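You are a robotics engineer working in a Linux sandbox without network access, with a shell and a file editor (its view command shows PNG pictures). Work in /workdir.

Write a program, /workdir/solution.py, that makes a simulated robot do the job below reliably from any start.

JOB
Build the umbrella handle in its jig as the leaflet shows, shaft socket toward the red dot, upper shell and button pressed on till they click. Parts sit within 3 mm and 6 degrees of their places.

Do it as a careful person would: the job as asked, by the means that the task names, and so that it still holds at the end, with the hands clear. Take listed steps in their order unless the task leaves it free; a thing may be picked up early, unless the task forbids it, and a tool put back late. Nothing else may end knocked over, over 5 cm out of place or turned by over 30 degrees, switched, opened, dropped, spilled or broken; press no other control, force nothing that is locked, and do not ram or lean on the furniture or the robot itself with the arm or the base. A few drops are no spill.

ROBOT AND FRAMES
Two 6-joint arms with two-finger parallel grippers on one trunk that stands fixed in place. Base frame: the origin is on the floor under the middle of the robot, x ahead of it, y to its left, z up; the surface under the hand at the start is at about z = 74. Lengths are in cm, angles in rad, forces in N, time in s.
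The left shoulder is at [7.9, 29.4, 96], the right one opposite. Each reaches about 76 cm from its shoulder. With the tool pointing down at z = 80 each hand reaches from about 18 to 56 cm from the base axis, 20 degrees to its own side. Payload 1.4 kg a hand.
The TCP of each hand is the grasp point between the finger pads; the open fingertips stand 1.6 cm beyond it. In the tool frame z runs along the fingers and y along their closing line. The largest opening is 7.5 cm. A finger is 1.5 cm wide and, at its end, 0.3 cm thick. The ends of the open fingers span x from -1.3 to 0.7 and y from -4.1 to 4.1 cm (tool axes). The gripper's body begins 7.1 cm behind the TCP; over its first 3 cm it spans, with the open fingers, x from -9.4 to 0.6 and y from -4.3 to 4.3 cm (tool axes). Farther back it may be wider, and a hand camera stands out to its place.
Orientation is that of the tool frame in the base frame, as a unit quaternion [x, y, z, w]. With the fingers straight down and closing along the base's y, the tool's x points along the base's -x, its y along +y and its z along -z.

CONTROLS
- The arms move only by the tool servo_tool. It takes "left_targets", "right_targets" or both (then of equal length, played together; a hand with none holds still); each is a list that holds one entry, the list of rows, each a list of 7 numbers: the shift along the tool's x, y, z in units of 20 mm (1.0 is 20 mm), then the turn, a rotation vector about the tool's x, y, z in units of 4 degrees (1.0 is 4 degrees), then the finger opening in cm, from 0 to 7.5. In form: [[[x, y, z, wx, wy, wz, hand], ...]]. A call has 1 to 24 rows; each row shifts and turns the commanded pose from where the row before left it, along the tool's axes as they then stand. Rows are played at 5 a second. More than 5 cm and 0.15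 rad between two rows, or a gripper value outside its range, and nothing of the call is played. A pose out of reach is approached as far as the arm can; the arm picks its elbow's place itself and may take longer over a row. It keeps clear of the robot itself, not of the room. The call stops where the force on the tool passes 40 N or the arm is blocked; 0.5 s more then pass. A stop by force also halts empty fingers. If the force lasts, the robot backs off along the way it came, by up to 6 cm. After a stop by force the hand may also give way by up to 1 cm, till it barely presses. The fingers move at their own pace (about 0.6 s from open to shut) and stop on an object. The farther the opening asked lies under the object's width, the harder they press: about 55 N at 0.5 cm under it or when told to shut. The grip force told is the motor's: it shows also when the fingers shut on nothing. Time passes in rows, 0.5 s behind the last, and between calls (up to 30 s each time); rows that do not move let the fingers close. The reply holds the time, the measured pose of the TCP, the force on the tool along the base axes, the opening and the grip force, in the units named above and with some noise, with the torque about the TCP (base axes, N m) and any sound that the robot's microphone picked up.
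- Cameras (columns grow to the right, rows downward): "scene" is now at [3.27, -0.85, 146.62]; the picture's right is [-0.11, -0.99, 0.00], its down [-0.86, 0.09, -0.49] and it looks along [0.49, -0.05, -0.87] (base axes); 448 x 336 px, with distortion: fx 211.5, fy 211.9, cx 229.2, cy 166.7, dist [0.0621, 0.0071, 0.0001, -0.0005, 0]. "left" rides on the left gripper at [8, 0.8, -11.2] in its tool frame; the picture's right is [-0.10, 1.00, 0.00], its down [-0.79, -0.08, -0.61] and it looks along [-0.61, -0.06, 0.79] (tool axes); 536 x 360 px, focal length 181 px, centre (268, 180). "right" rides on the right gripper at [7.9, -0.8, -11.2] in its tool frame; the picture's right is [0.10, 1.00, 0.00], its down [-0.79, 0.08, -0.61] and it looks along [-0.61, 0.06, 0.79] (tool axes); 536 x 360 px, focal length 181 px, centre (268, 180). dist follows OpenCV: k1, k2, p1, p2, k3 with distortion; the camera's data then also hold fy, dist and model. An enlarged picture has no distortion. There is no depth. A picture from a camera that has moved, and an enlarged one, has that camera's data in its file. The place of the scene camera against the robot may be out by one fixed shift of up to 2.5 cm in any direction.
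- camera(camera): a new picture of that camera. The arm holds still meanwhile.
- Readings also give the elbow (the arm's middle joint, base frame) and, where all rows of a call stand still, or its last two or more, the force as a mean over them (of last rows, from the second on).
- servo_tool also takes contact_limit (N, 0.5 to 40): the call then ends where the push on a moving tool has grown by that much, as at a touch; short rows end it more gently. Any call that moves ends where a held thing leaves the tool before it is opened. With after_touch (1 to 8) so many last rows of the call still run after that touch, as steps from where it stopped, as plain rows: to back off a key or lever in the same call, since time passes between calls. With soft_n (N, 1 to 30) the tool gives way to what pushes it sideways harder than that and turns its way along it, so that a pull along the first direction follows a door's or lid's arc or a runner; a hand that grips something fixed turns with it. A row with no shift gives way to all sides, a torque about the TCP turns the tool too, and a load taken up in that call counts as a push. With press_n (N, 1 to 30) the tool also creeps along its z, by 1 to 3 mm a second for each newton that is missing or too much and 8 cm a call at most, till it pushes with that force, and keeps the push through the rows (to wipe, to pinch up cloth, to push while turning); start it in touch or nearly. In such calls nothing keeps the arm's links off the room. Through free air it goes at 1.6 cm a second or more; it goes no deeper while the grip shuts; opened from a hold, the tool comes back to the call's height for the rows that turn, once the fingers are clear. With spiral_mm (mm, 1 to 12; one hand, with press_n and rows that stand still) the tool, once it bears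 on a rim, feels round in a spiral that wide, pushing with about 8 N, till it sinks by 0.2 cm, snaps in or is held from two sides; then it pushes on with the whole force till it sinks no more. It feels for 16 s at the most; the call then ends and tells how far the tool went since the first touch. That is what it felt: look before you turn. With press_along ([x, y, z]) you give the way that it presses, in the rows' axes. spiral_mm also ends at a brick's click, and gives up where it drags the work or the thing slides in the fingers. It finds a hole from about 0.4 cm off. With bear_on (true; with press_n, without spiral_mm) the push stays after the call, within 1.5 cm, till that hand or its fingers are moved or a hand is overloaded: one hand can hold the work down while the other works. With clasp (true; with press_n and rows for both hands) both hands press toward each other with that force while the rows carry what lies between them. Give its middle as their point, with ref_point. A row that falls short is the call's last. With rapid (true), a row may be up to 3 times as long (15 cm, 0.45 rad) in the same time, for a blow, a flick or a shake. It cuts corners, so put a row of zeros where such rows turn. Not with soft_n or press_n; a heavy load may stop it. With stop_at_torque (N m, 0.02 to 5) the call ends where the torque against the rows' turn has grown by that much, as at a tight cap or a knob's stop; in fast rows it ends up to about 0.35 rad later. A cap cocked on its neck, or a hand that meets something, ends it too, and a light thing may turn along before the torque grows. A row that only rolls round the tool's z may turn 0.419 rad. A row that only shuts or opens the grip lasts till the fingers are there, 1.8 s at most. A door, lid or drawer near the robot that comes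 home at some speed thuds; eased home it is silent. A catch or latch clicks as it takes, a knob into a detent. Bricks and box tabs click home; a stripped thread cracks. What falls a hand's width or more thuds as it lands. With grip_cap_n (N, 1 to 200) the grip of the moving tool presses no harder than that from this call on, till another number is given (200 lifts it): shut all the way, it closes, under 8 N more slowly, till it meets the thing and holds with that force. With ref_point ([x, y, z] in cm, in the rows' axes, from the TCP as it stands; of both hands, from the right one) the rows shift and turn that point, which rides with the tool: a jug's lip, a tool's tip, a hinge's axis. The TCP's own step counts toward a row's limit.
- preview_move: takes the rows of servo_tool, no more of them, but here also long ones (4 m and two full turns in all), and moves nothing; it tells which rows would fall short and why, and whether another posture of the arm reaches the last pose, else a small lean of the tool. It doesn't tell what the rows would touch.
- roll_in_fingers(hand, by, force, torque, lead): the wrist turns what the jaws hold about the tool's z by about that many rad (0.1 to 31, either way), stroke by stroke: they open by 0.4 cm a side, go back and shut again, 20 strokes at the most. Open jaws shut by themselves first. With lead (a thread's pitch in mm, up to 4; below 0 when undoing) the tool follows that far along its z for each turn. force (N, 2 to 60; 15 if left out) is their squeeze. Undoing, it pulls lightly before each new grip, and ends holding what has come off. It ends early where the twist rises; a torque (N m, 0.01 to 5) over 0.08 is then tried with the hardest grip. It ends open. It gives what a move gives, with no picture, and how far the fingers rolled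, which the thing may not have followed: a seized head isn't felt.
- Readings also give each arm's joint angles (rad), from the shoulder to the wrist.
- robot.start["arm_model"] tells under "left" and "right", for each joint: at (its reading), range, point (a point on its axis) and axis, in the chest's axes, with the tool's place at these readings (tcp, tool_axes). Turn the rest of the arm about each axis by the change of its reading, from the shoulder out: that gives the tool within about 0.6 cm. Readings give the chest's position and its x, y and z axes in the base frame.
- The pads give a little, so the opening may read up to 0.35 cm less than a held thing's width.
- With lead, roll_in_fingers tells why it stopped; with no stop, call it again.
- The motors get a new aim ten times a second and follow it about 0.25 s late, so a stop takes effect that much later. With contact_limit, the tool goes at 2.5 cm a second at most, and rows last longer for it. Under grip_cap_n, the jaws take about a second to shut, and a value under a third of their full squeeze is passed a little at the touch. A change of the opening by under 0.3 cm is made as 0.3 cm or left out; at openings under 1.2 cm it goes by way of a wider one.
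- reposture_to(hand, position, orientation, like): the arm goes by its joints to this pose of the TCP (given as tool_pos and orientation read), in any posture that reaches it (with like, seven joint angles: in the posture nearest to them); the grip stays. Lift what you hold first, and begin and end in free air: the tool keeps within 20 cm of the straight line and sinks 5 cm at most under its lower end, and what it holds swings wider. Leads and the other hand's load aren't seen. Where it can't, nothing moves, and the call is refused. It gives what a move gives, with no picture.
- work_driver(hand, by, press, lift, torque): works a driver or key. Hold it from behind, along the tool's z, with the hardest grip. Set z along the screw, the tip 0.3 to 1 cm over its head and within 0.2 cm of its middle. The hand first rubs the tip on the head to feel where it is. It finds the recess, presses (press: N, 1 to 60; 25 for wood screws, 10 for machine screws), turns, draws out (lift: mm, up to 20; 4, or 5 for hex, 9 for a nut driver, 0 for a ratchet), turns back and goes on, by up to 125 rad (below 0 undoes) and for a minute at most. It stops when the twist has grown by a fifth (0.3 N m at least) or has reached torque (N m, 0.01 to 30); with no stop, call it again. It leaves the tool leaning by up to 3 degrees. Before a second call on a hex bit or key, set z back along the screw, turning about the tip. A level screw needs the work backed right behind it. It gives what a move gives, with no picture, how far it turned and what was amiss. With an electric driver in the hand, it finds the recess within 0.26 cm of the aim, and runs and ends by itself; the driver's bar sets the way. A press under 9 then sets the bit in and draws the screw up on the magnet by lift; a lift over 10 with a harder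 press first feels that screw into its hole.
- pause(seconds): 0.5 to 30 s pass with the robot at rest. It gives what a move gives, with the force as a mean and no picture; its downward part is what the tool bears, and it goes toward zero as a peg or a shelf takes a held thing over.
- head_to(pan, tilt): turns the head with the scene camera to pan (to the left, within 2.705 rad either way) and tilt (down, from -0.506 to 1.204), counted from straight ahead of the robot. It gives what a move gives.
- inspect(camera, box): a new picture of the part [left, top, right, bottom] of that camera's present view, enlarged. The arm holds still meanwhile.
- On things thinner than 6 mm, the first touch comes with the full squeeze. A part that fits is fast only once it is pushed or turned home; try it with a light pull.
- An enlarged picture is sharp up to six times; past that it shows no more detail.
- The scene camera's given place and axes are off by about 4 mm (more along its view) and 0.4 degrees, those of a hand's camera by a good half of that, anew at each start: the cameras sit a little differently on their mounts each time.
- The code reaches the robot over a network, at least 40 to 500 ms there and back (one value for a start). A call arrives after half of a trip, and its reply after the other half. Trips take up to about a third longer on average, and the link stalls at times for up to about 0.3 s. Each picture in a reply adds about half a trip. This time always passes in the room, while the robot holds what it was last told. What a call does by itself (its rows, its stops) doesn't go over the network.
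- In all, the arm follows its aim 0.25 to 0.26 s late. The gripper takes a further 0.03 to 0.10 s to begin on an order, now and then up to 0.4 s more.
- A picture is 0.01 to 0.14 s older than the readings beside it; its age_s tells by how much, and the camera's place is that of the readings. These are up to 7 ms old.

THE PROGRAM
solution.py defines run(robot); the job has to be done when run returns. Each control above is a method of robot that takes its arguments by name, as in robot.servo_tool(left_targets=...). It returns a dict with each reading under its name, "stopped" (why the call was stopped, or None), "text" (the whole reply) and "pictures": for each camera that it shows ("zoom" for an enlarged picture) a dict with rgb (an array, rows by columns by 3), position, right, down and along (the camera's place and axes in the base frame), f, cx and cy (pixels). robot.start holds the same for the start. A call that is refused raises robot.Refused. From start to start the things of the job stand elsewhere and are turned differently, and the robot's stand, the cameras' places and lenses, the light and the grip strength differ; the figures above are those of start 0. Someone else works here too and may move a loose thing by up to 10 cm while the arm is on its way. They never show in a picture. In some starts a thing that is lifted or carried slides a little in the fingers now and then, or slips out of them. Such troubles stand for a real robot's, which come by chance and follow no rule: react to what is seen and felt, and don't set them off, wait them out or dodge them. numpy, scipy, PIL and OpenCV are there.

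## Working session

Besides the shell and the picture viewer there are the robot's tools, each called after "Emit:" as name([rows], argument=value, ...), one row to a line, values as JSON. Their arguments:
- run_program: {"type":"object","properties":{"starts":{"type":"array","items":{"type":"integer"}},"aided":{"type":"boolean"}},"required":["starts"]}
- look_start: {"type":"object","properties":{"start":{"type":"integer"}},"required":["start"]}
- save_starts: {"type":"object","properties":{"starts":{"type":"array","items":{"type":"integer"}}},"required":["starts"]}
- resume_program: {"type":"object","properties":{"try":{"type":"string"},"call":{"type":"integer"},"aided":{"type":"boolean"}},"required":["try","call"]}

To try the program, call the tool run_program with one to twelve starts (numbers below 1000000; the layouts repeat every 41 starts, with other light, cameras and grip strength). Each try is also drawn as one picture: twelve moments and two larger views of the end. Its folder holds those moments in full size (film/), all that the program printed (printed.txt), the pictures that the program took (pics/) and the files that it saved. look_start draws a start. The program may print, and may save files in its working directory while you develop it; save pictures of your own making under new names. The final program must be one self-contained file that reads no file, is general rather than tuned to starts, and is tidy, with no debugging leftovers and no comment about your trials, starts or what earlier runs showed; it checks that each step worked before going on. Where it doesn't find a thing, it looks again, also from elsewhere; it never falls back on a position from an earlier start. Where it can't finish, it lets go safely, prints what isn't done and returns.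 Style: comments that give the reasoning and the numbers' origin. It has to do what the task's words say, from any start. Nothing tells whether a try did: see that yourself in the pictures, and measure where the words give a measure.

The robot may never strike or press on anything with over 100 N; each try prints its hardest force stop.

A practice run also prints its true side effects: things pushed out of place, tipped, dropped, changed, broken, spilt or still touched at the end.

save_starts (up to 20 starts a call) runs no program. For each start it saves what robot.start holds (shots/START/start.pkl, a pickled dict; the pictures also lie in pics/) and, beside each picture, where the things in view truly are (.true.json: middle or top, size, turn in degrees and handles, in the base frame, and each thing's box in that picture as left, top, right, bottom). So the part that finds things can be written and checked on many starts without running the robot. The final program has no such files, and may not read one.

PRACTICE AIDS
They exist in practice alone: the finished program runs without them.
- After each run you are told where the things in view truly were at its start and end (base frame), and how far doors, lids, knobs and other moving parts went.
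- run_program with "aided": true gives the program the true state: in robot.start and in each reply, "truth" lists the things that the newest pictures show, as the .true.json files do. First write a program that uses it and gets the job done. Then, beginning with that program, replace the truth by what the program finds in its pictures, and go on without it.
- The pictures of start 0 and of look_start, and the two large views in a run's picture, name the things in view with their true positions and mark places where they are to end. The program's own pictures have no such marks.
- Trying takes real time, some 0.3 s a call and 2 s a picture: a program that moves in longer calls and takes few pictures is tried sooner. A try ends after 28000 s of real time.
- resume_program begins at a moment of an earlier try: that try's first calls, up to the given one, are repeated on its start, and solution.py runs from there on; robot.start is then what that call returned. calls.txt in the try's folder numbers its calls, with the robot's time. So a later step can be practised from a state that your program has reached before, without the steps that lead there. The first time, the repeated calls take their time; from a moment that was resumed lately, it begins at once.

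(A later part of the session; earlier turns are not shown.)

Emit:
run_program(starts=[6,38,0,21])

```text
start 6: the program ran to its end; ended at 354 s after 203 calls; force stops 0; side effects: none; picture: runs/019_start6/film.png
truly, at the start (base frame, cm): blue lower shell middle [48.2, 19.2, 75.2], turned -168.0 degrees; cream shaft socket middle [29.7, 23.6, 75.0], turned 55.0 degrees; white catch middle [21.6, -11.8, 74.5], turned 51.0 degrees; yellow lock block middle [34.0, 13.2, 74.8], turned -83.0 degrees; black strap eye middle [42.5, -8.7, 74.5], turned -35.0 degrees; blue upper shell middle [34.7, 4.6, 75.0], turned -76.0 degrees; red button middle [29.4, -5.2, 74.6], turned -159.0 degrees; blue parts box middle [28.0, -31.0, 76.0], turned -86.0 degrees; yellow parts box middle [38.0, -31.0, 76.0], turned -93.0 degrees; green parts box middle [48.0, -31.0, 76.0], turned -88.0 degrees; leaflet middle [65.6, 0.2, 87.3], turned -90.0 degrees
truly, at the end (base frame, cm): blue lower shell middle [48.2, 19.2, 75.2], turned -168.0 degrees; cream shaft socket middle [29.7, 23.6, 75.0], turned 55.0 degrees; white catch middle [21.6, -11.8, 74.5], turned 51.0 degrees; yellow lock block middle [34.0, 13.2, 74.8], turned -83.0 degrees; black strap eye middle [42.5, -8.7, 74.5], turned -35.0 degrees; blue upper shell middle [34.7, 4.6, 75.0], turned -76.0 degrees; red button middle [29.4, -5.2, 74.6], turned -159.0 degrees; small brown carton left bottom flap middle [29.0, -51.5, 74.9], turned to 0.0 degrees (shut 90.0, open 0.0); small brown carton front bottom flap middle [28.6, -55.0, 74.2], turned to 0.0 degrees (shut 90.0, open 0.0); blue parts box middle [28.0, -31.0, 76.0], turned -86.0 degrees; small brown carton left wall middle [38.0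, -51.5, 74.9], turned to 2.0 degrees (shut 90.0, open 0.0); small brown carton middle [38.0, -55.0, 74.2], turned -90.0 degrees; small brown carton back bottom flap middle [28.6, -72.0, 75.2], turned to 0.0 degrees (shut 90.0, open 0.0); yellow parts box middle [38.0, -31.0, 76.0], turned -93.0 degrees
truly, parts that move: small brown carton left bottom flap turns from 90 (shut) to 0 (open) degrees: 0 at the start, 0 to 0 on the way, 0 at the end; small brown carton left wall turns from 90 (shut) to 0 (open) degrees: 2 at the start, 2 to 2 on the way, 2 at the end; small brown carton front bottom flap turns from 90 (shut) to 0 (open) degrees: 0 at the start, 0 to 0 on the way, 0 at the end; small brown carton left top flap turns from 90 (shut) to 0 (open) degrees: 0 at the start, 0 to 0 on the way, 0 at the end; small brown carton back bottom flap turns from 90 (shut) to 0 (open) degrees: 0 at the start, 0 to 0 on the way, 0 at the end; small brown carton back wall turns from 90 (shut) to 0 (open) degrees: 178 at the start, 178 to 178 on the way, 178 at the end; small brown carton front top flap turns from 90 (shut) to 0 (open) degrees: 0 at the start, 0 to 0 on the way, 0 at the end
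calls 203 clock 352 real 446 cpu 53

start 38: the program ran to its end; ended at 285 s after 167 calls; force stops 0; side effects: none; picture: runs/019_start38/film.png
truly, at the start (base frame, cm): blue lower shell middle [51.2, -13.5, 75.2], turned 137.0 degrees; cream shaft socket middle [31.4, -43.5, 75.0], turned 24.0 degrees; steel spring middle [30.7, -12.2, 74.4], turned 123.0 degrees; white catch middle [37.9, -33.4, 74.5], turned 62.0 degrees; yellow lock block middle [59.3, -50.1, 74.8], turned -62.0 degrees; black strap eye middle [38.5, -26.5, 74.5], turned 2.0 degrees; blue upper shell middle [39.5, -45.7, 75.0], turned -96.0 degrees; red button middle [32.5, -32.4, 74.6], turned -173.0 degrees; blue parts box middle [33.0, -66.0, 76.0], turned -86.0 degrees; yellow parts box middle [43.0, -66.0, 76.0], turned -93.0 degrees; green parts box middle [53.0, -66.0, 76.0], turned -88.0 degrees; leaflet middle [72.4, -28.5, 87.3], turned -90.0 degrees
truly, at the end (base frame, cm): blue lower shell middle [51.2, -13.5, 75.2], turned 137.0 degrees; cream shaft socket middle [31.4, -43.5, 75.0], turned 24.0 degrees; steel spring middle [30.7, -12.2, 74.4], turned 123.0 degrees; white catch middle [37.9, -33.4, 74.5], turned 62.0 degrees; yellow lock block middle [59.3, -50.1, 74.8], turned -62.0 degrees; black strap eye middle [38.5, -26.5, 74.5], turned 2.0 degrees; blue upper shell middle [39.5, -45.7, 75.0], turned -96.0 degrees; red button middle [32.5, -32.4, 74.6], turned -173.0 degrees; blue parts box middle [33.0, -66.0, 76.0], turned -86.0 degrees; yellow parts box middle [43.0, -66.0, 76.0], turned -93.0 degrees; leaflet middle [72.4, -28.5, 87.3], turned -90.0 degrees; green parts box middle [53.0, -66.0, 76.0], turned -88.0 degrees
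truly, parts that move: small brown carton left bottom flap turns from 90 (shut) to 0 (open) degrees: 0 at the start, 0 to 0 on the way, 0 at the end; small brown carton left wall turns from 90 (shut) to 0 (open) degrees: 2 at the start, 2 to 2 on the way, 2 at the end; small brown carton left top flap turns from 90 (shut) to 0 (open) degrees: 0 at the start, 0 to 0 on the way, 0 at the end; small brown carton front top flap turns from 90 (shut) to 0 (open) degrees: 0 at the start, 0 to 0 on the way, 0 at the end
calls 167 clock 283 real 366 cpu 46

start 0: the program ran to its end; ended at 290 s after 199 calls; force stops 0; side effects: none; picture: runs/019_start0/film.png
truly, at the start (base frame, cm): blue lower shell middle [39.1, 14.7, 75.2], turned -83.0 degrees; cream shaft socket middle [57.9, -17.4, 75.0], turned -81.0 degrees; steel spring middle [32.9, 13.7, 74.4], turned 82.0 degrees; white catch middle [40.3, 4.7, 74.5], turned 95.0 degrees; yellow lock block middle [41.3, -6.4, 74.8], turned -122.0 degrees; black strap eye middle [48.1, -6.3, 74.5], turned 150.0 degrees; blue upper shell middle [38.1, -15.7, 75.0], turned 112.0 degrees; red button middle [31.6, 1.4, 74.6], turned -105.0 degrees; small brown carton left bottom flap middle [39.0, -51.5, 74.9], turned to 0.0 degrees (shut 90.0, open 0.0); blue parts box middle [38.0, -31.0, 76.0], turned -86.0 degrees; small brown carton front bottom flap middle [38.6, -55.0, 74.2], turned to 0.0 degrees (shut 90.0, open 0.0); small brown carton left wall middle [48.0, -51.5, 74.9], turned to 2.0 degrees (shut 90.0, open 0.0); yellow parts box middle [48.0, -31.0, 76.0], turned -93.0 degrees; small brown carton back bottom flap middle [38.6, -72.0, 75.2], turned to 0.0 degrees (shut 90.0, open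 0.0); small brown carton left top flap middle [57.0, -51.5, 74.9], turned to 0.0 degrees (shut 90.0, open 0.0); small brown carton front top flap middle [57.4, -55.0, 74.2], turned to 0.0 degrees (shut 90.0, open 0.0)
truly, at the end (base frame, cm): blue lower shell middle [39.1, 14.7, 75.2], turned -83.0 degrees; cream shaft socket middle [57.9, -17.4, 75.0], turned -81.0 degrees; steel spring middle [32.9, 13.7, 74.4], turned 82.0 degrees; white catch middle [40.3, 4.7, 74.5], turned 95.0 degrees; yellow lock block middle [41.3, -6.4, 74.8], turned -122.0 degrees; black strap eye middle [48.1, -6.3, 74.5], turned 150.0 degrees; blue upper shell middle [38.1, -15.7, 75.0], turned 112.0 degrees; red button middle [31.6, 1.4, 74.6], turned -105.0 degrees; blue parts box middle [38.0, -31.0, 76.0], turned -86.0 degrees; yellow parts box middle [48.0, -31.0, 76.0], turned -93.0 degrees; small brown carton left bottom flap middle [39.0, -51.5, 74.9], turned to 0.0 degrees (shut 90.0, open 0.0); small brown carton front bottom flap middle [38.6, -55.0, 74.2], turned to 0.0 degrees (shut 90.0, open 0.0); green parts box middle [58.0, -31.0, 76.0], turned -88.0 degrees; small brown carton left wall middle [48.0, -51.5, 74.9], turned to 2.0 degrees (shut 90.0, open 0.0)
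truly, parts that move: small brown carton left bottom flap turns from 90 (shut) to 0 (open) degrees: 0 at the start, 0 to 0 on the way, 0 at the end; small brown carton front bottom flap turns from 90 (shut) to 0 (open) degrees: 0 at the start, 0 to 0 on the way, 0 at the end; small brown carton left wall turns from 90 (shut) to 0 (open) degrees: 2 at the start, 2 to 2 on the way, 2 at the end; small brown carton back bottom flap turns from 90 (shut) to 0 (open) degrees: 0 at the start, 0 to 0 on the way, 0 at the end; small brown carton left top flap turns from 90 (shut) to 0 (open) degrees: 0 at the start, 0 to 0 on the way, 0 at the end; small brown carton front top flap turns from 90 (shut) to 0 (open) degrees: 0 at the start, 0 to 0 on the way, 0 at the end; small brown carton back wall turns from 90 (shut) to 0 (open) degrees: 178 at the start, 178 to 178 on the way, 178 at the end
calls 199 clock 288 real 384 cpu 50

start 21: the program ran to its end; ended at 286 s after 158 calls; force stops 0; side effects: none; picture: runs/019_start21/film.png
truly, at the start (base frame, cm): blue lower shell middle [54.8, -2.4, 75.2], turned -18.0 degrees; cream shaft socket middle [37.7, -3.4, 75.0], turned -130.0 degrees; white catch middle [59.7, 2.7, 74.5], turned 48.0 degrees; yellow lock block middle [30.1, 23.3, 74.8], turned -32.0 degrees; black strap eye middle [55.2, 9.5, 74.5], turned -131.0 degrees; blue upper shell middle [37.7, 4.4, 75.0], turned -138.0 degrees; red button middle [24.9, 12.4, 74.6], turned -48.0 degrees; leaflet middle [63.5, 21.7, 87.3], turned -41.0 degrees; blue parts box middle [59.4, -26.9, 76.0], turned -41.0 degrees
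truly, at the end (base frame, cm): blue lower shell middle [54.8, -2.4, 75.2], turned -18.0 degrees; cream shaft socket middle [37.7, -3.4, 75.0], turned -130.0 degrees; white catch middle [59.7, 2.7, 74.5], turned 48.0 degrees; yellow lock block middle [30.1, 23.3, 74.8], turned -32.0 degrees; black strap eye middle [55.2, 9.5, 74.5], turned -131.0 degrees; blue upper shell middle [37.7, 4.4, 75.0], turned -138.0 degrees; red button middle [24.9, 12.4, 74.6], turned -48.0 degrees; leaflet middle [63.5, 21.7, 87.3], turned -41.0 degrees
truly, parts that move: small brown carton left bottom flap turns from 90 (shut) to 0 (open) degrees: 0 at the start, 0 to 0 on the way, 0 at the end; small brown carton left wall turns from 90 (shut) to 0 (open) degrees: 2 at the start, 2 to 2 on the way, 2 at the end; small brown carton front bottom flap turns from 90 (shut) to 0 (open) degrees: 0 at the start, 0 to 0 on the way, 0 at the end; small brown carton left top flap turns from 90 (shut) to 0 (open) degrees: 0 at the start, 0 to 0 on the way, 0 at the end; small brown carton back bottom flap turns from 90 (shut) to 0 (open) degrees: 0 at the start, 0 to 0 on the way, 0 at the end; small brown carton back wall turns from 90 (shut) to 0 (open) degrees: 178 at the start, 178 to 178 on the way, 178 at the end
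calls 158 clock 284 real 366 cpu 48
```

```bash
cd /workdir; ls; ls src dev runs | head -120; wc -l src/*.py
```

```text
bak
build.sh
dev
log.txt
mk.sh
mont.py
ov
pics
runs
shots
solution.py
src
start0
tmp
dev:
__pycache__
b1.py
b2.py
base0.py
big.py
explore.py
f1.py
f2.py
f3.py
f4.py
f5.py
f6.py
hooks.py
j1.py
j2.py
j3.py
j4.py
jig.pkl
k1.py
lib.py
lower.pkl
m1.py
m2.py
m3.py
m4.py
m5.py
m6.py
m7.py
mock.py
obs.pkl
ov.py
plot.py
shapes_dev.py
sol.py
t.py
util.py
v1.py
v2.py
v3.py
x1.py
x2.py
x_joints.py

runs:
003_start0
004_start0
005_start0
006_start0
006_start41
007_start0
007_start19
009_start1
010_start14
010_start17
010_start21
010_start32
010_start37
010_start38
010_start4
010_start6
010_start9
011_start6
012_start6
013_start38
013_start6
014_start38
014_start6
015_start6
016_start6
017_start38
017_start6
018_start38
018_start6
019_start0
019_start21
019_start38
019_start6

src:
00_header.py
10_geometry.py
20_shapes.py
30_parts.py
35_steps.py
40_vision.py
50_belief.py
60_arms.py
70_room.py
80_job.py
    8 src/00_header.py
   69 src/10_geometry.py
  150 src/20_shapes.py
  113 src/30_parts.py
   45 src/35_steps.py
  352 src/40_vision.py
   84 src/50_belief.py
  234 src/60_arms.py
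  325 src/70_room.py
  254 src/80_job.py
 1634 total
```

```bash
cd /workdir; cat src/00_header.py src/10_geometry.py src/20_shapes.py src/30_parts.py src/35_steps.py
```

```text
"""Assembles the umbrella handle in its jig."""

import itertools

import cv2
import numpy as np
from scipy.spatial.transform import Rotation

# ----------------------------------------------------------------------------
# Poses (4 x 4 matrices; cm and rad)
# ----------------------------------------------------------------------------

def unit(v):
    return v / np.maximum(np.linalg.norm(v, axis=-1, keepdims=True), 1e-12)


def skew(v):
    return np.array([[0, -v[2], v[1]], [v[2], 0, -v[0]], [-v[1], v[0], 0.0]])


def rot(vector):
    return cv2.Rodrigues(np.asarray(vector, float))[0]


def rot_vector(matrix):
    return Rotation.from_matrix(matrix).as_rotvec()


def pose(matrix=None, place=(0, 0, 0)):
    out = np.eye(4)
    out[:3, 3] = place
    if matrix is not None:
        out[:3, :3] = matrix
    return out


def shift(x=0.0, y=0.0, z=0.0):
    return pose(None, (x, y, z))


def turn(x=0.0, y=0.0, z=0.0):
    return pose(rot((x, y, z)))


def inverse(t):
    return pose(t[:3, :3].T, -t[:3, :3].T @ t[:3, 3])


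def apply(t, points):
    return np.asarray(points) @ t[:3, :3].T + t[:3, 3]


def nudge(six):
    """The small motion [shift, rotation vector] as a pose."""
    return pose(rot(six[3:]), six[:3])


def between(a, b):
    """The motion from pose a to pose b in a's axes: a @ nudge(result) == b."""
    d = inverse(a) @ b
    return np.r_[d[:3, 3], rot_vector(d[:3, :3])]


def adjoint(t):
    """Carries a small motion from the axes of t into those that t is given in."""
    r = t[:3, :3]
    return np.block([[r, skew(t[:3, 3]) @ r], [np.zeros((3, 3)), r]])


def yaw_of(t):
    return np.arctan2(t[1, 0] - t[0, 1], t[0, 0] + t[1, 1])


def tilt_of(t):
    return np.arccos(np.clip(t[2, 2], -1, 1))


# ----------------------------------------------------------------------------
# Shapes: unions of convex prisms, some with prisms cut out of them
# ----------------------------------------------------------------------------

class Prism:
    """A convex outline drawn out from z0 to z1 in its own frame.

    bevel is the radius of its edges: one for all, or (bottom, top, upright).
    """

    def __init__(self, outline, z0, z1, frame=np.eye(4), bevel=0.0, cuts=()):
        outline = np.asarray(outline, float)
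        self.bevel, self.cuts = np.broadcast_to(bevel, 3), cuts
        self.low, self.high = (apply(frame, np.c_[outline, np.full(len(outline), z)])
                               for z in (z0, z1))
        self.axis = frame[:3, 2]
        self.sides = np.cross(unit(np.roll(self.low, -1, 0) - self.low), self.axis)
        self.sides *= np.sign(self.sides[0] @ (self.low[0] - self.low.mean(0)))
        self.normals = np.vstack([self.sides, self.axis, -self.axis])
        self.offsets = np.sum(self.normals * np.vstack([self.low, self.high[0], self.low[0]]), 1)

    def depth(self, points):
        """Distance outside the nearest face; negative inside."""
        out = (points @ self.normals.T - self.offsets).max(1)
        for cut in self.cuts:
            out = np.maximum(out, -cut.depth(points))
        return out

    def span(self, origin, rays):
        """Where each line origin + t * ray enters and leaves the uncut prism."""
        rate = rays @ self.normals.T
        rate[np.abs(rate) < 1e-9] = 1e-9
        t = (self.offsets - self.normals @ origin) / rate
        return np.where(rate < 0, t, -np.inf).max(1), np.where(rate > 0, t, np.inf).min(1)

    def first_hit(self, origin, rays):
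        """The t at which each line first meets material, or infinity."""
        near, far = self.span(origin, rays)
        holes = [cut.span(origin, rays) for cut in self.cuts]
        for enter, leave in holes * len(holes):
            near = np.where((enter <= near + 1e-6) & (leave > near), leave, near)
        return np.where((near < far - 1e-5) & (far > 0), near, np.inf)

    def edge_rows(self, spacing):
        """Points along all edges, as rows [point, tangent, normal 1, normal 2, bevel]."""
        rows = []
        ring = np.roll(self.low, -1, 0) - self.low
        ends = np.r_[0, np.cumsum(np.linalg.norm(ring, axis=1))]
        count = int(np.ceil(ends[-1] / spacing))
        for along in (np.arange(count) + 0.5) * ends[-1] / count:
            i = np.searchsorted(ends, along) - 1
            for rim, cap, bevel in zip((self.low, self.high), (-self.axis, self.axis), self.bevel):
                point = rim[i] + unit(ring[i]) * (along - ends[i])
                rows.append(np.r_[point, unit(ring[i]), self.sides[i], cap, bevel])
        count = int(np.ceil(np.linalg.norm(self.high[0] - self.low[0]) / spacing))
        for i, (low, high) in enumerate(zip(self.low, self.high)):
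            for part in (np.arange(count) + 0.5) / count:
                rows.append(np.r_[low + part * (high - low), self.axis,
                                  self.sides[i - 1], self.sides[i], self.bevel[2]])
        return rows


def rectangle(x0, x1, y0, y1):
    return [(x0, y0), (x1, y0), (x1, y1), (x0, y1)]


def circle(x, y, radius, corners=32, start=0.0):
    angles = start + np.arange(corners) * 2 * np.pi / corners
    return np.c_[x + radius * np.cos(angles), y + radius * np.sin(angles)]


def rounded(half_x, half_y, radius):
    arcs = []
    for quarter, (sx, sy) in enumerate(((1, 1), (-1, 1), (-1, -1), (1, -1))):
        angles = (quarter + np.linspace(0, 1, 7)) * np.pi / 2
        arcs.append(np.c_[sx * (half_x - radius) + radius * np.cos(angles),
                          sy * (half_y - radius) + radius * np.sin(angles)])
    return np.vstack(arcs)


def box(x0, x1, y0, y1, z0, z1, **more):
    return Prism(rectangle(*sorted((x0, x1)), *sorted((y0, y1))), z0, z1, **more)


class Shape:
    """A rigid body: tells which of its edges a camera sees and what it hides.

    trusted picks, from an array of points, those whose edges are good to measure by.
    """

    def __init__(self, prisms, spacing, trusted=lambda points: True):
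        self.prisms = prisms
        self.corners = np.vstack([np.vstack([p.low, p.high]) for p in prisms])
        self.low, self.high = self.corners.min(0), self.corners.max(0)
        self.middle = (self.low + self.high) / 2
        self.radius = np.linalg.norm(self.corners - self.middle, axis=1).max()
        rows = np.array([row for p in prisms for q in (p, *p.cuts) for row in q.edge_rows(spacing)])
        point, tangent, one, two = (rows[:, i:i + 3] for i in (0, 3, 6, 9))
        # Faces that meet at under 25 degrees are facets of one round surface.
        smooth = np.sum(one * two, 1) > 0.9
        # Of the four quarters round a true edge, one or three hold material;
        # edges that are buried or cut away fail this test.
        into_two, into_one = unit(np.cross(tangent, one)), unit(np.cross(tangent, two))
        into_two *= np.sign(np.sum(into_two * two, 1))[:, None]
        into_one *= np.sign(np.sum(into_one * one, 1))[:, None]
        signs = np.array([(-1, -1), (-1, 1), (1, -1), (1, 1)])
        full = np.array([self.depth(point + 0.01 * (a * into_one + b * into_two)) < 0
                         for a, b in signs]).T
        convex, concave = full.sum(1) == 1, full.sum(1) == 3
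        outward = np.where(convex[:, None], -signs[full.argmax(1)], signs[full.argmin(1)])
        on_skin = (self.depth(point - 0.01 * one) < 0) & (self.depth(point + 0.01 * one) > 0)
        outward[smooth] = 1
        keep = np.where(smooth, on_skin, convex | concave) & trusted(point)
        self.point, self.tangent = point[keep], tangent[keep]
        self.one, self.two = (one * outward[:, :1])[keep], (two * outward[:, 1:])[keep]
        self.smooth, self.concave = smooth[keep], (concave & ~smooth)[keep]
        self.bevel = np.where(convex & ~smooth, rows[:, 12], 0)[keep]

    def depth(self, points):
        return np.min([p.depth(points) for p in self.prisms], 0)

    def first_hit(self, origin, rays):
        return np.min([p.first_hit(origin, rays) for p in self.prisms], 0)

    def edges_from(self, eye):
        """The edge points seen from eye, their tangents, outward normals and kind."""
        sight = unit(eye - self.point)
        facing_one, facing_two = np.sum(self.one * sight, 1), np.sum(self.two * sight, 1)
        contour = ((facing_one > 0) != (facing_two > 0)) & ~self.concave
        crease = (np.minimum(facing_one, facing_two) > 0.15) & ~self.smooth
        take = contour | crease
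        sight, contour, tangent = sight[take], contour[take], self.tangent[take]
        one, two, corner = self.one[take], self.two[take], self.point[take]
        middle = unit(one + two)
        across = unit(np.cross(tangent, sight))
        across *= np.where(np.sum(across * middle, 1) < 0, -1, 1)[:, None]
        # A rounded edge shows where its little cylinder turns away from the eye.
        axis = -(one + two) / (1 + np.sum(one * two, 1))[:, None]
        point = corner + self.bevel[take, None] * (axis + np.where(contour[:, None], across, middle))
        probe = corner + 0.02 * np.where(contour[:, None], across, middle)
        hit = self.first_hit(eye, probe - eye)
        seen = hit > 0.995
        kind = np.where(contour, np.where(np.isinf(hit), OUTLINE, STEP), CREASE)
        return point[seen], tangent[seen], across[seen], kind[seen]


# An outline has the background behind it, a step more of the same body.
OUTLINE, STEP, CREASE = range(3)


# ----------------------------------------------------------------------------
# The things of the job. Sizes are those of the parts themselves, in cm. Each
# has z = 0 at its foot and +x toward the red dot once it is in its place.
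# ----------------------------------------------------------------------------

TABLE = 74.0
# Frames that lay a prism's axis along x (outline in y, z) or y (outline in x, z).
ALONG_X = pose(np.array([[0, 0, 1], [1, 0, 0], [0, 1, 0]]))
ALONG_Y = pose(np.array([[1, 0, 0], [0, 0, 1], [0, 1, 0]]))

# Colours relative to the bare table's, which cancels light and colour cast:
# the middle and spread of log(red / green), log(blue / green), log(brightness).
BARE = (0, 0, 0), (0.02, 0.035, 0.25)
GREY = (-0.05, 0.14, -0.3), (0.035, 0.05, 0.3)
BLUE = (-0.5, 0.7, -0.8), (0.22, 0.2, 0.6)
CREAM = (0.015, -0.12, -0.15), (0.03, 0.05, 0.4)
BLACK = (-0.03, 0.08, -1.3), (0.08, 0.15, 0.3)
YELLOW = (0.16, -0.95, -0.3), (0.08, 0.35, 0.4)
STEEL = (-0.035, 0.12, -0.35), (0.03, 0.05, 0.45)
WHITE = (-0.03, 0.12, 0.1), (0.03, 0.045, 0.3)
PAPER = (-0.025, 0.1, 0.2), (0.03, 0.04, 0.25)
RED = (0.9, 0.0, -0.65), (0.3, 0.12, 0.4)


class Part(Shape):
    """A shape with a name and colour; turns says how often it repeats about z (0: round)."""

    def __init__(self, name, colour, prisms, spacing, turns=1, **more):
        super().__init__(prisms, spacing, **more)
        self.name, self.colour, self.turns = name, colour, turns


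def tube(x, outer, inner, z0, z1, **more):
    return Prism(circle(x, 0, outer), z0, z1, cuts=[Prism(circle(x, 0, inner), z0, z1)], **more)


def mirrored(x0, x1, y0, y1, z0, z1):
    return [box(x0, x1, side * y0, side * y1, z0, z1, bevel=0.04) for side in (1, -1)]


# The jig's z = 0 is the top of its plate. Its polished sides mirror the table,
# so only the edges from there up can be seen.
JIG_PLATE = 1.0
RED_DOT = (7.05, 1.25, 0.0)
JIG = Part('jig', GREY, [
    box(-8.5, 8.5, -3.52, 3.52, -0.03, 0),
    box(4.7, 5.38, -1.18, 1.18, -0.02, 0.55, bevel=0.06),
    box(-6.8, -4.7, -1.2, 1.2, -0.02, 0.2, bevel=0.06),
    Prism(circle(*RED_DOT[:2], 0.5), -0.02, 0.025),
    Prism(circle(-7.33, 2.5, 0.54, 6, np.pi / 6), -0.02, 0.25),
    Prism(circle(7.33, -2.5, 0.54, 6, np.pi / 6), -0.02, 0.25),
    *mirrored(2.46, 3.58, 1.98, 2.58, -0.02, 0.65),
    *mirrored(-3.58, -2.46, 1.98, 2.58, -0.02, 0.65)], 0.2)

LOWER = Part('lower shell', BLUE, [
    Prism(rounded(4.6, 1.9, 0.7), 0, 1.2, bevel=(0.2, 0, 0), cuts=[
        Prism(rounded(4.38, 1.68, 0.55), 0.2, 1.2),
        box(-4.6, -4.38, -0.46, 0.46, 0.2, 1.2),
        box(4.38, 4.6, -0.76, 0.76, 0.56, 1.2)]),
    Prism(circle(-0.3, 0, 0.3, 24), 0.1, 2.33),
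    box(-3.35, -3.11, -1.7, 1.7, 0.1, 0.97, bevel=0.04),
    box(-1.81, -1.57, -1.7, 1.7, 0.1, 0.97, bevel=0.04),
    *mirrored(-3.11, -1.81, 0.96, 1.16, 0.1, 0.97),
    *mirrored(-0.88, 0.28, 0.76, 0.96, 0.1, 1.58),
    *mirrored(1.67, 1.92, 0.8, 1.7, 0.1, 0.97),
    *mirrored(1.92, 4.2, 1.06, 1.26, 0.1, 0.97)], 0.15)

SOCKET = Part('shaft socket', CREAM, [
    box(-1.7, -1.3, -1, 1, 0, 2, bevel=0.04),
    box(0.07, 0.47, -1, 1, 0, 2, bevel=0.04),
    Prism(circle(0, 1, 0.7), -1.6, 1.7, ALONG_X,
          cuts=[Prism(circle(0, 1, 0.53), 0.5, 1.7, ALONG_X)])], 0.1)

EYE = Part('strap eye', BLACK, [
    box(0.8, 1.6, -0.9, 0.9, 0, 1, bevel=0.04),
    box(-0.2, 0.9, -0.4, 0.4, 0, 0.97, bevel=0.04),
    tube(-0.7, 0.9, 0.45, 0, 0.97)], 0.1)

BLOCK = Part('lock block', YELLOW, [box(-0.6, 0.6, -0.9, 0.9, 0, 1.7, bevel=0.1)], 0.08, turns=2)

# The coil is taken as the tube that it winds round.
SPRING = Part('spring', STEEL, [tube(0, 0.5, 0.4, 0, 0.9, bevel=0.04)], 0.06, turns=0)

CATCH = Part('catch', WHITE, [
    box(-1.3, 0.3, -0.7, 0.7, 0, 1, bevel=0.04, cuts=[Prism(circle(-0.5, 0, 0.35, 24), 0, 1)]),
    Prism([(0.2, -0.53), (1.3, -0.2), (1.3, 0.2), (0.2, 0.53)], 0, 0.97, bevel=0.04)], 0.08)

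UPPER = Part('upper shell', BLUE, [
    Prism(rounded(4.6, 1.9, 0.68), 0, 1.5, bevel=(0, 0.3, 0), cuts=[
        Prism(rounded(4.38, 1.68, 0.5), 0, 1.3),
        box(4.38, 4.6, -0.76, 0.76, 0, 0.75)]),
    tube(-0.3, 1.22, 0.945, 1.4, 1.97)], 0.15)

BUTTON = Part('button', RED, [Prism(circle(0, 0, 0.9), 0, 1.18, bevel=(0.05, 0.1, 0))], 0.08, turns=0)

# The leaflet is an A3 sheet on a stand; its frame is the middle of its lower edge.
LEAFLET = Part('leaflet', PAPER, [Prism([(0, 0), (19.3, 0), (15.2, 26.3)], -21.2, 21.2, ALONG_X)], 0.5,
               trusted=lambda p: p[:, 1] < 0.58 * p[:, 2] + 0.1)


def finger(side):
    """One finger in tool axes, moved so that its pad lies in y = 0."""
    flip = np.diag([1, side, 1, 1.0])
    back = Prism([(-0.5, 1.6), (-2.62, -1), (-4.8, -3), (-9.4, -6), (-9.4, 1.6)], 0, 3.1, flip @ ALONG_Y)
    blade = [(0, 1.6), (0.283, 1.6), (0.763, -1.09), (0.763, -6.5), (0, -6.5)]
    root = [(0, -1.09), (0.763, -1.09), (3.025, -6.5), (0, -6.5)]
    prisms = [Prism(outline, -9.4, 0.6, flip @ ALONG_X, cuts=[back]) for outline in (blade, root)]
    # Only the tip and the straight front are modelled closely enough to measure by.
    return Shape(prisms, 0.08, lambda p: (p[:, 2] > -1) | ((p[:, 2] > -2.6) & (p[:, 0] > 0)))


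FINGERS = {side: finger(side) for side in (1, -1)}

class Grip:
    """A way to take a part: the jaws close round (x, 0), across it or end to end.

    tips is the fingertips' height over the part's foot. lift is how far over
    its seat the part is let go, so that the fingers stay clear of the shell.
    """

    def __init__(self, x, width, tips, lift, end_to_end=False):
        self.x, self.width, self.tips, self.lift = x, width, tips, lift
        self.yaw = np.pi / 2 * end_to_end

    def hand(self, yaw, pitch):
        """The hand's pose in the part's frame; pitch leans the hand toward its camera."""
        lean = turn(y=-pitch) @ np.diag([-1, 1, -1, 1.0])
        pad = apply(lean, PAD)
        lowest = pad[:, 2].min()
        middle = pad[pad[:, 2] < lowest + 0.5, 0].mean()
        return shift(self.x) @ turn(z=self.yaw + yaw) @ shift(-middle, 0, self.tips - lowest) @ lean


# Points on the end of a pad in tool axes: 1.05 cm wide at the tip, the back at 45 degrees.
PAD = np.array([(x, 0, z) for z in np.arange(1.6, 0, -0.05) for x in np.arange(0.6, z - 2.06, -0.05)])


class Step:
    """One step of the leaflet: part goes onto base at seat.

    entry is the height over the seat at which it first may touch something.
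    """

    def __init__(self, part, base, seat, entry, grips, clicks=False):
        self.part, self.base, self.seat = part, base, shift(*seat)
        self.entry, self.grips, self.clicks = entry, grips, clicks


STEPS = [
    Step(LOWER, JIG, (0, 0, 0), 0.7, [Grip(0, 3.8, 0.35, 0)]),
    Step(SOCKET, LOWER, (3.68, 0, 0.2), 0.8, [Grip(0, 3.4, 1.0, 0.1, True), Grip(0.27, 2, 1.0, 0.2)]),
    Step(EYE, LOWER, (-5.07, 0, 0.2), 1.0, [Grip(-0.85, 1.8, 0.3, 0)]),
    Step(BLOCK, LOWER, (-2.46, 0, 0.2), 0.8, [Grip(0, 1.8, 0.85, 0.25), Grip(0, 1.2, 0.85, 0.25, True)]),
    Step(SPRING, LOWER, (-0.3, 0, 0.2), 2.2, [Grip(0, 1.1, 0.25, 1.35)]),
    Step(CATCH, LOWER, (0.2, 0, 1.1), 1.3, [Grip(-0.5, 1.4, 0.35, 0.3)]),
    Step(UPPER, LOWER, (0, 0, 1.2), 1.2, [Grip(0, 3.8, 0.35, 0)], clicks=True),
    Step(BUTTON, UPPER, (-0.3, 0, 1.1), 0.9, [Grip(0, 1.8, 0.6, 0.4)], clicks=True)]
```

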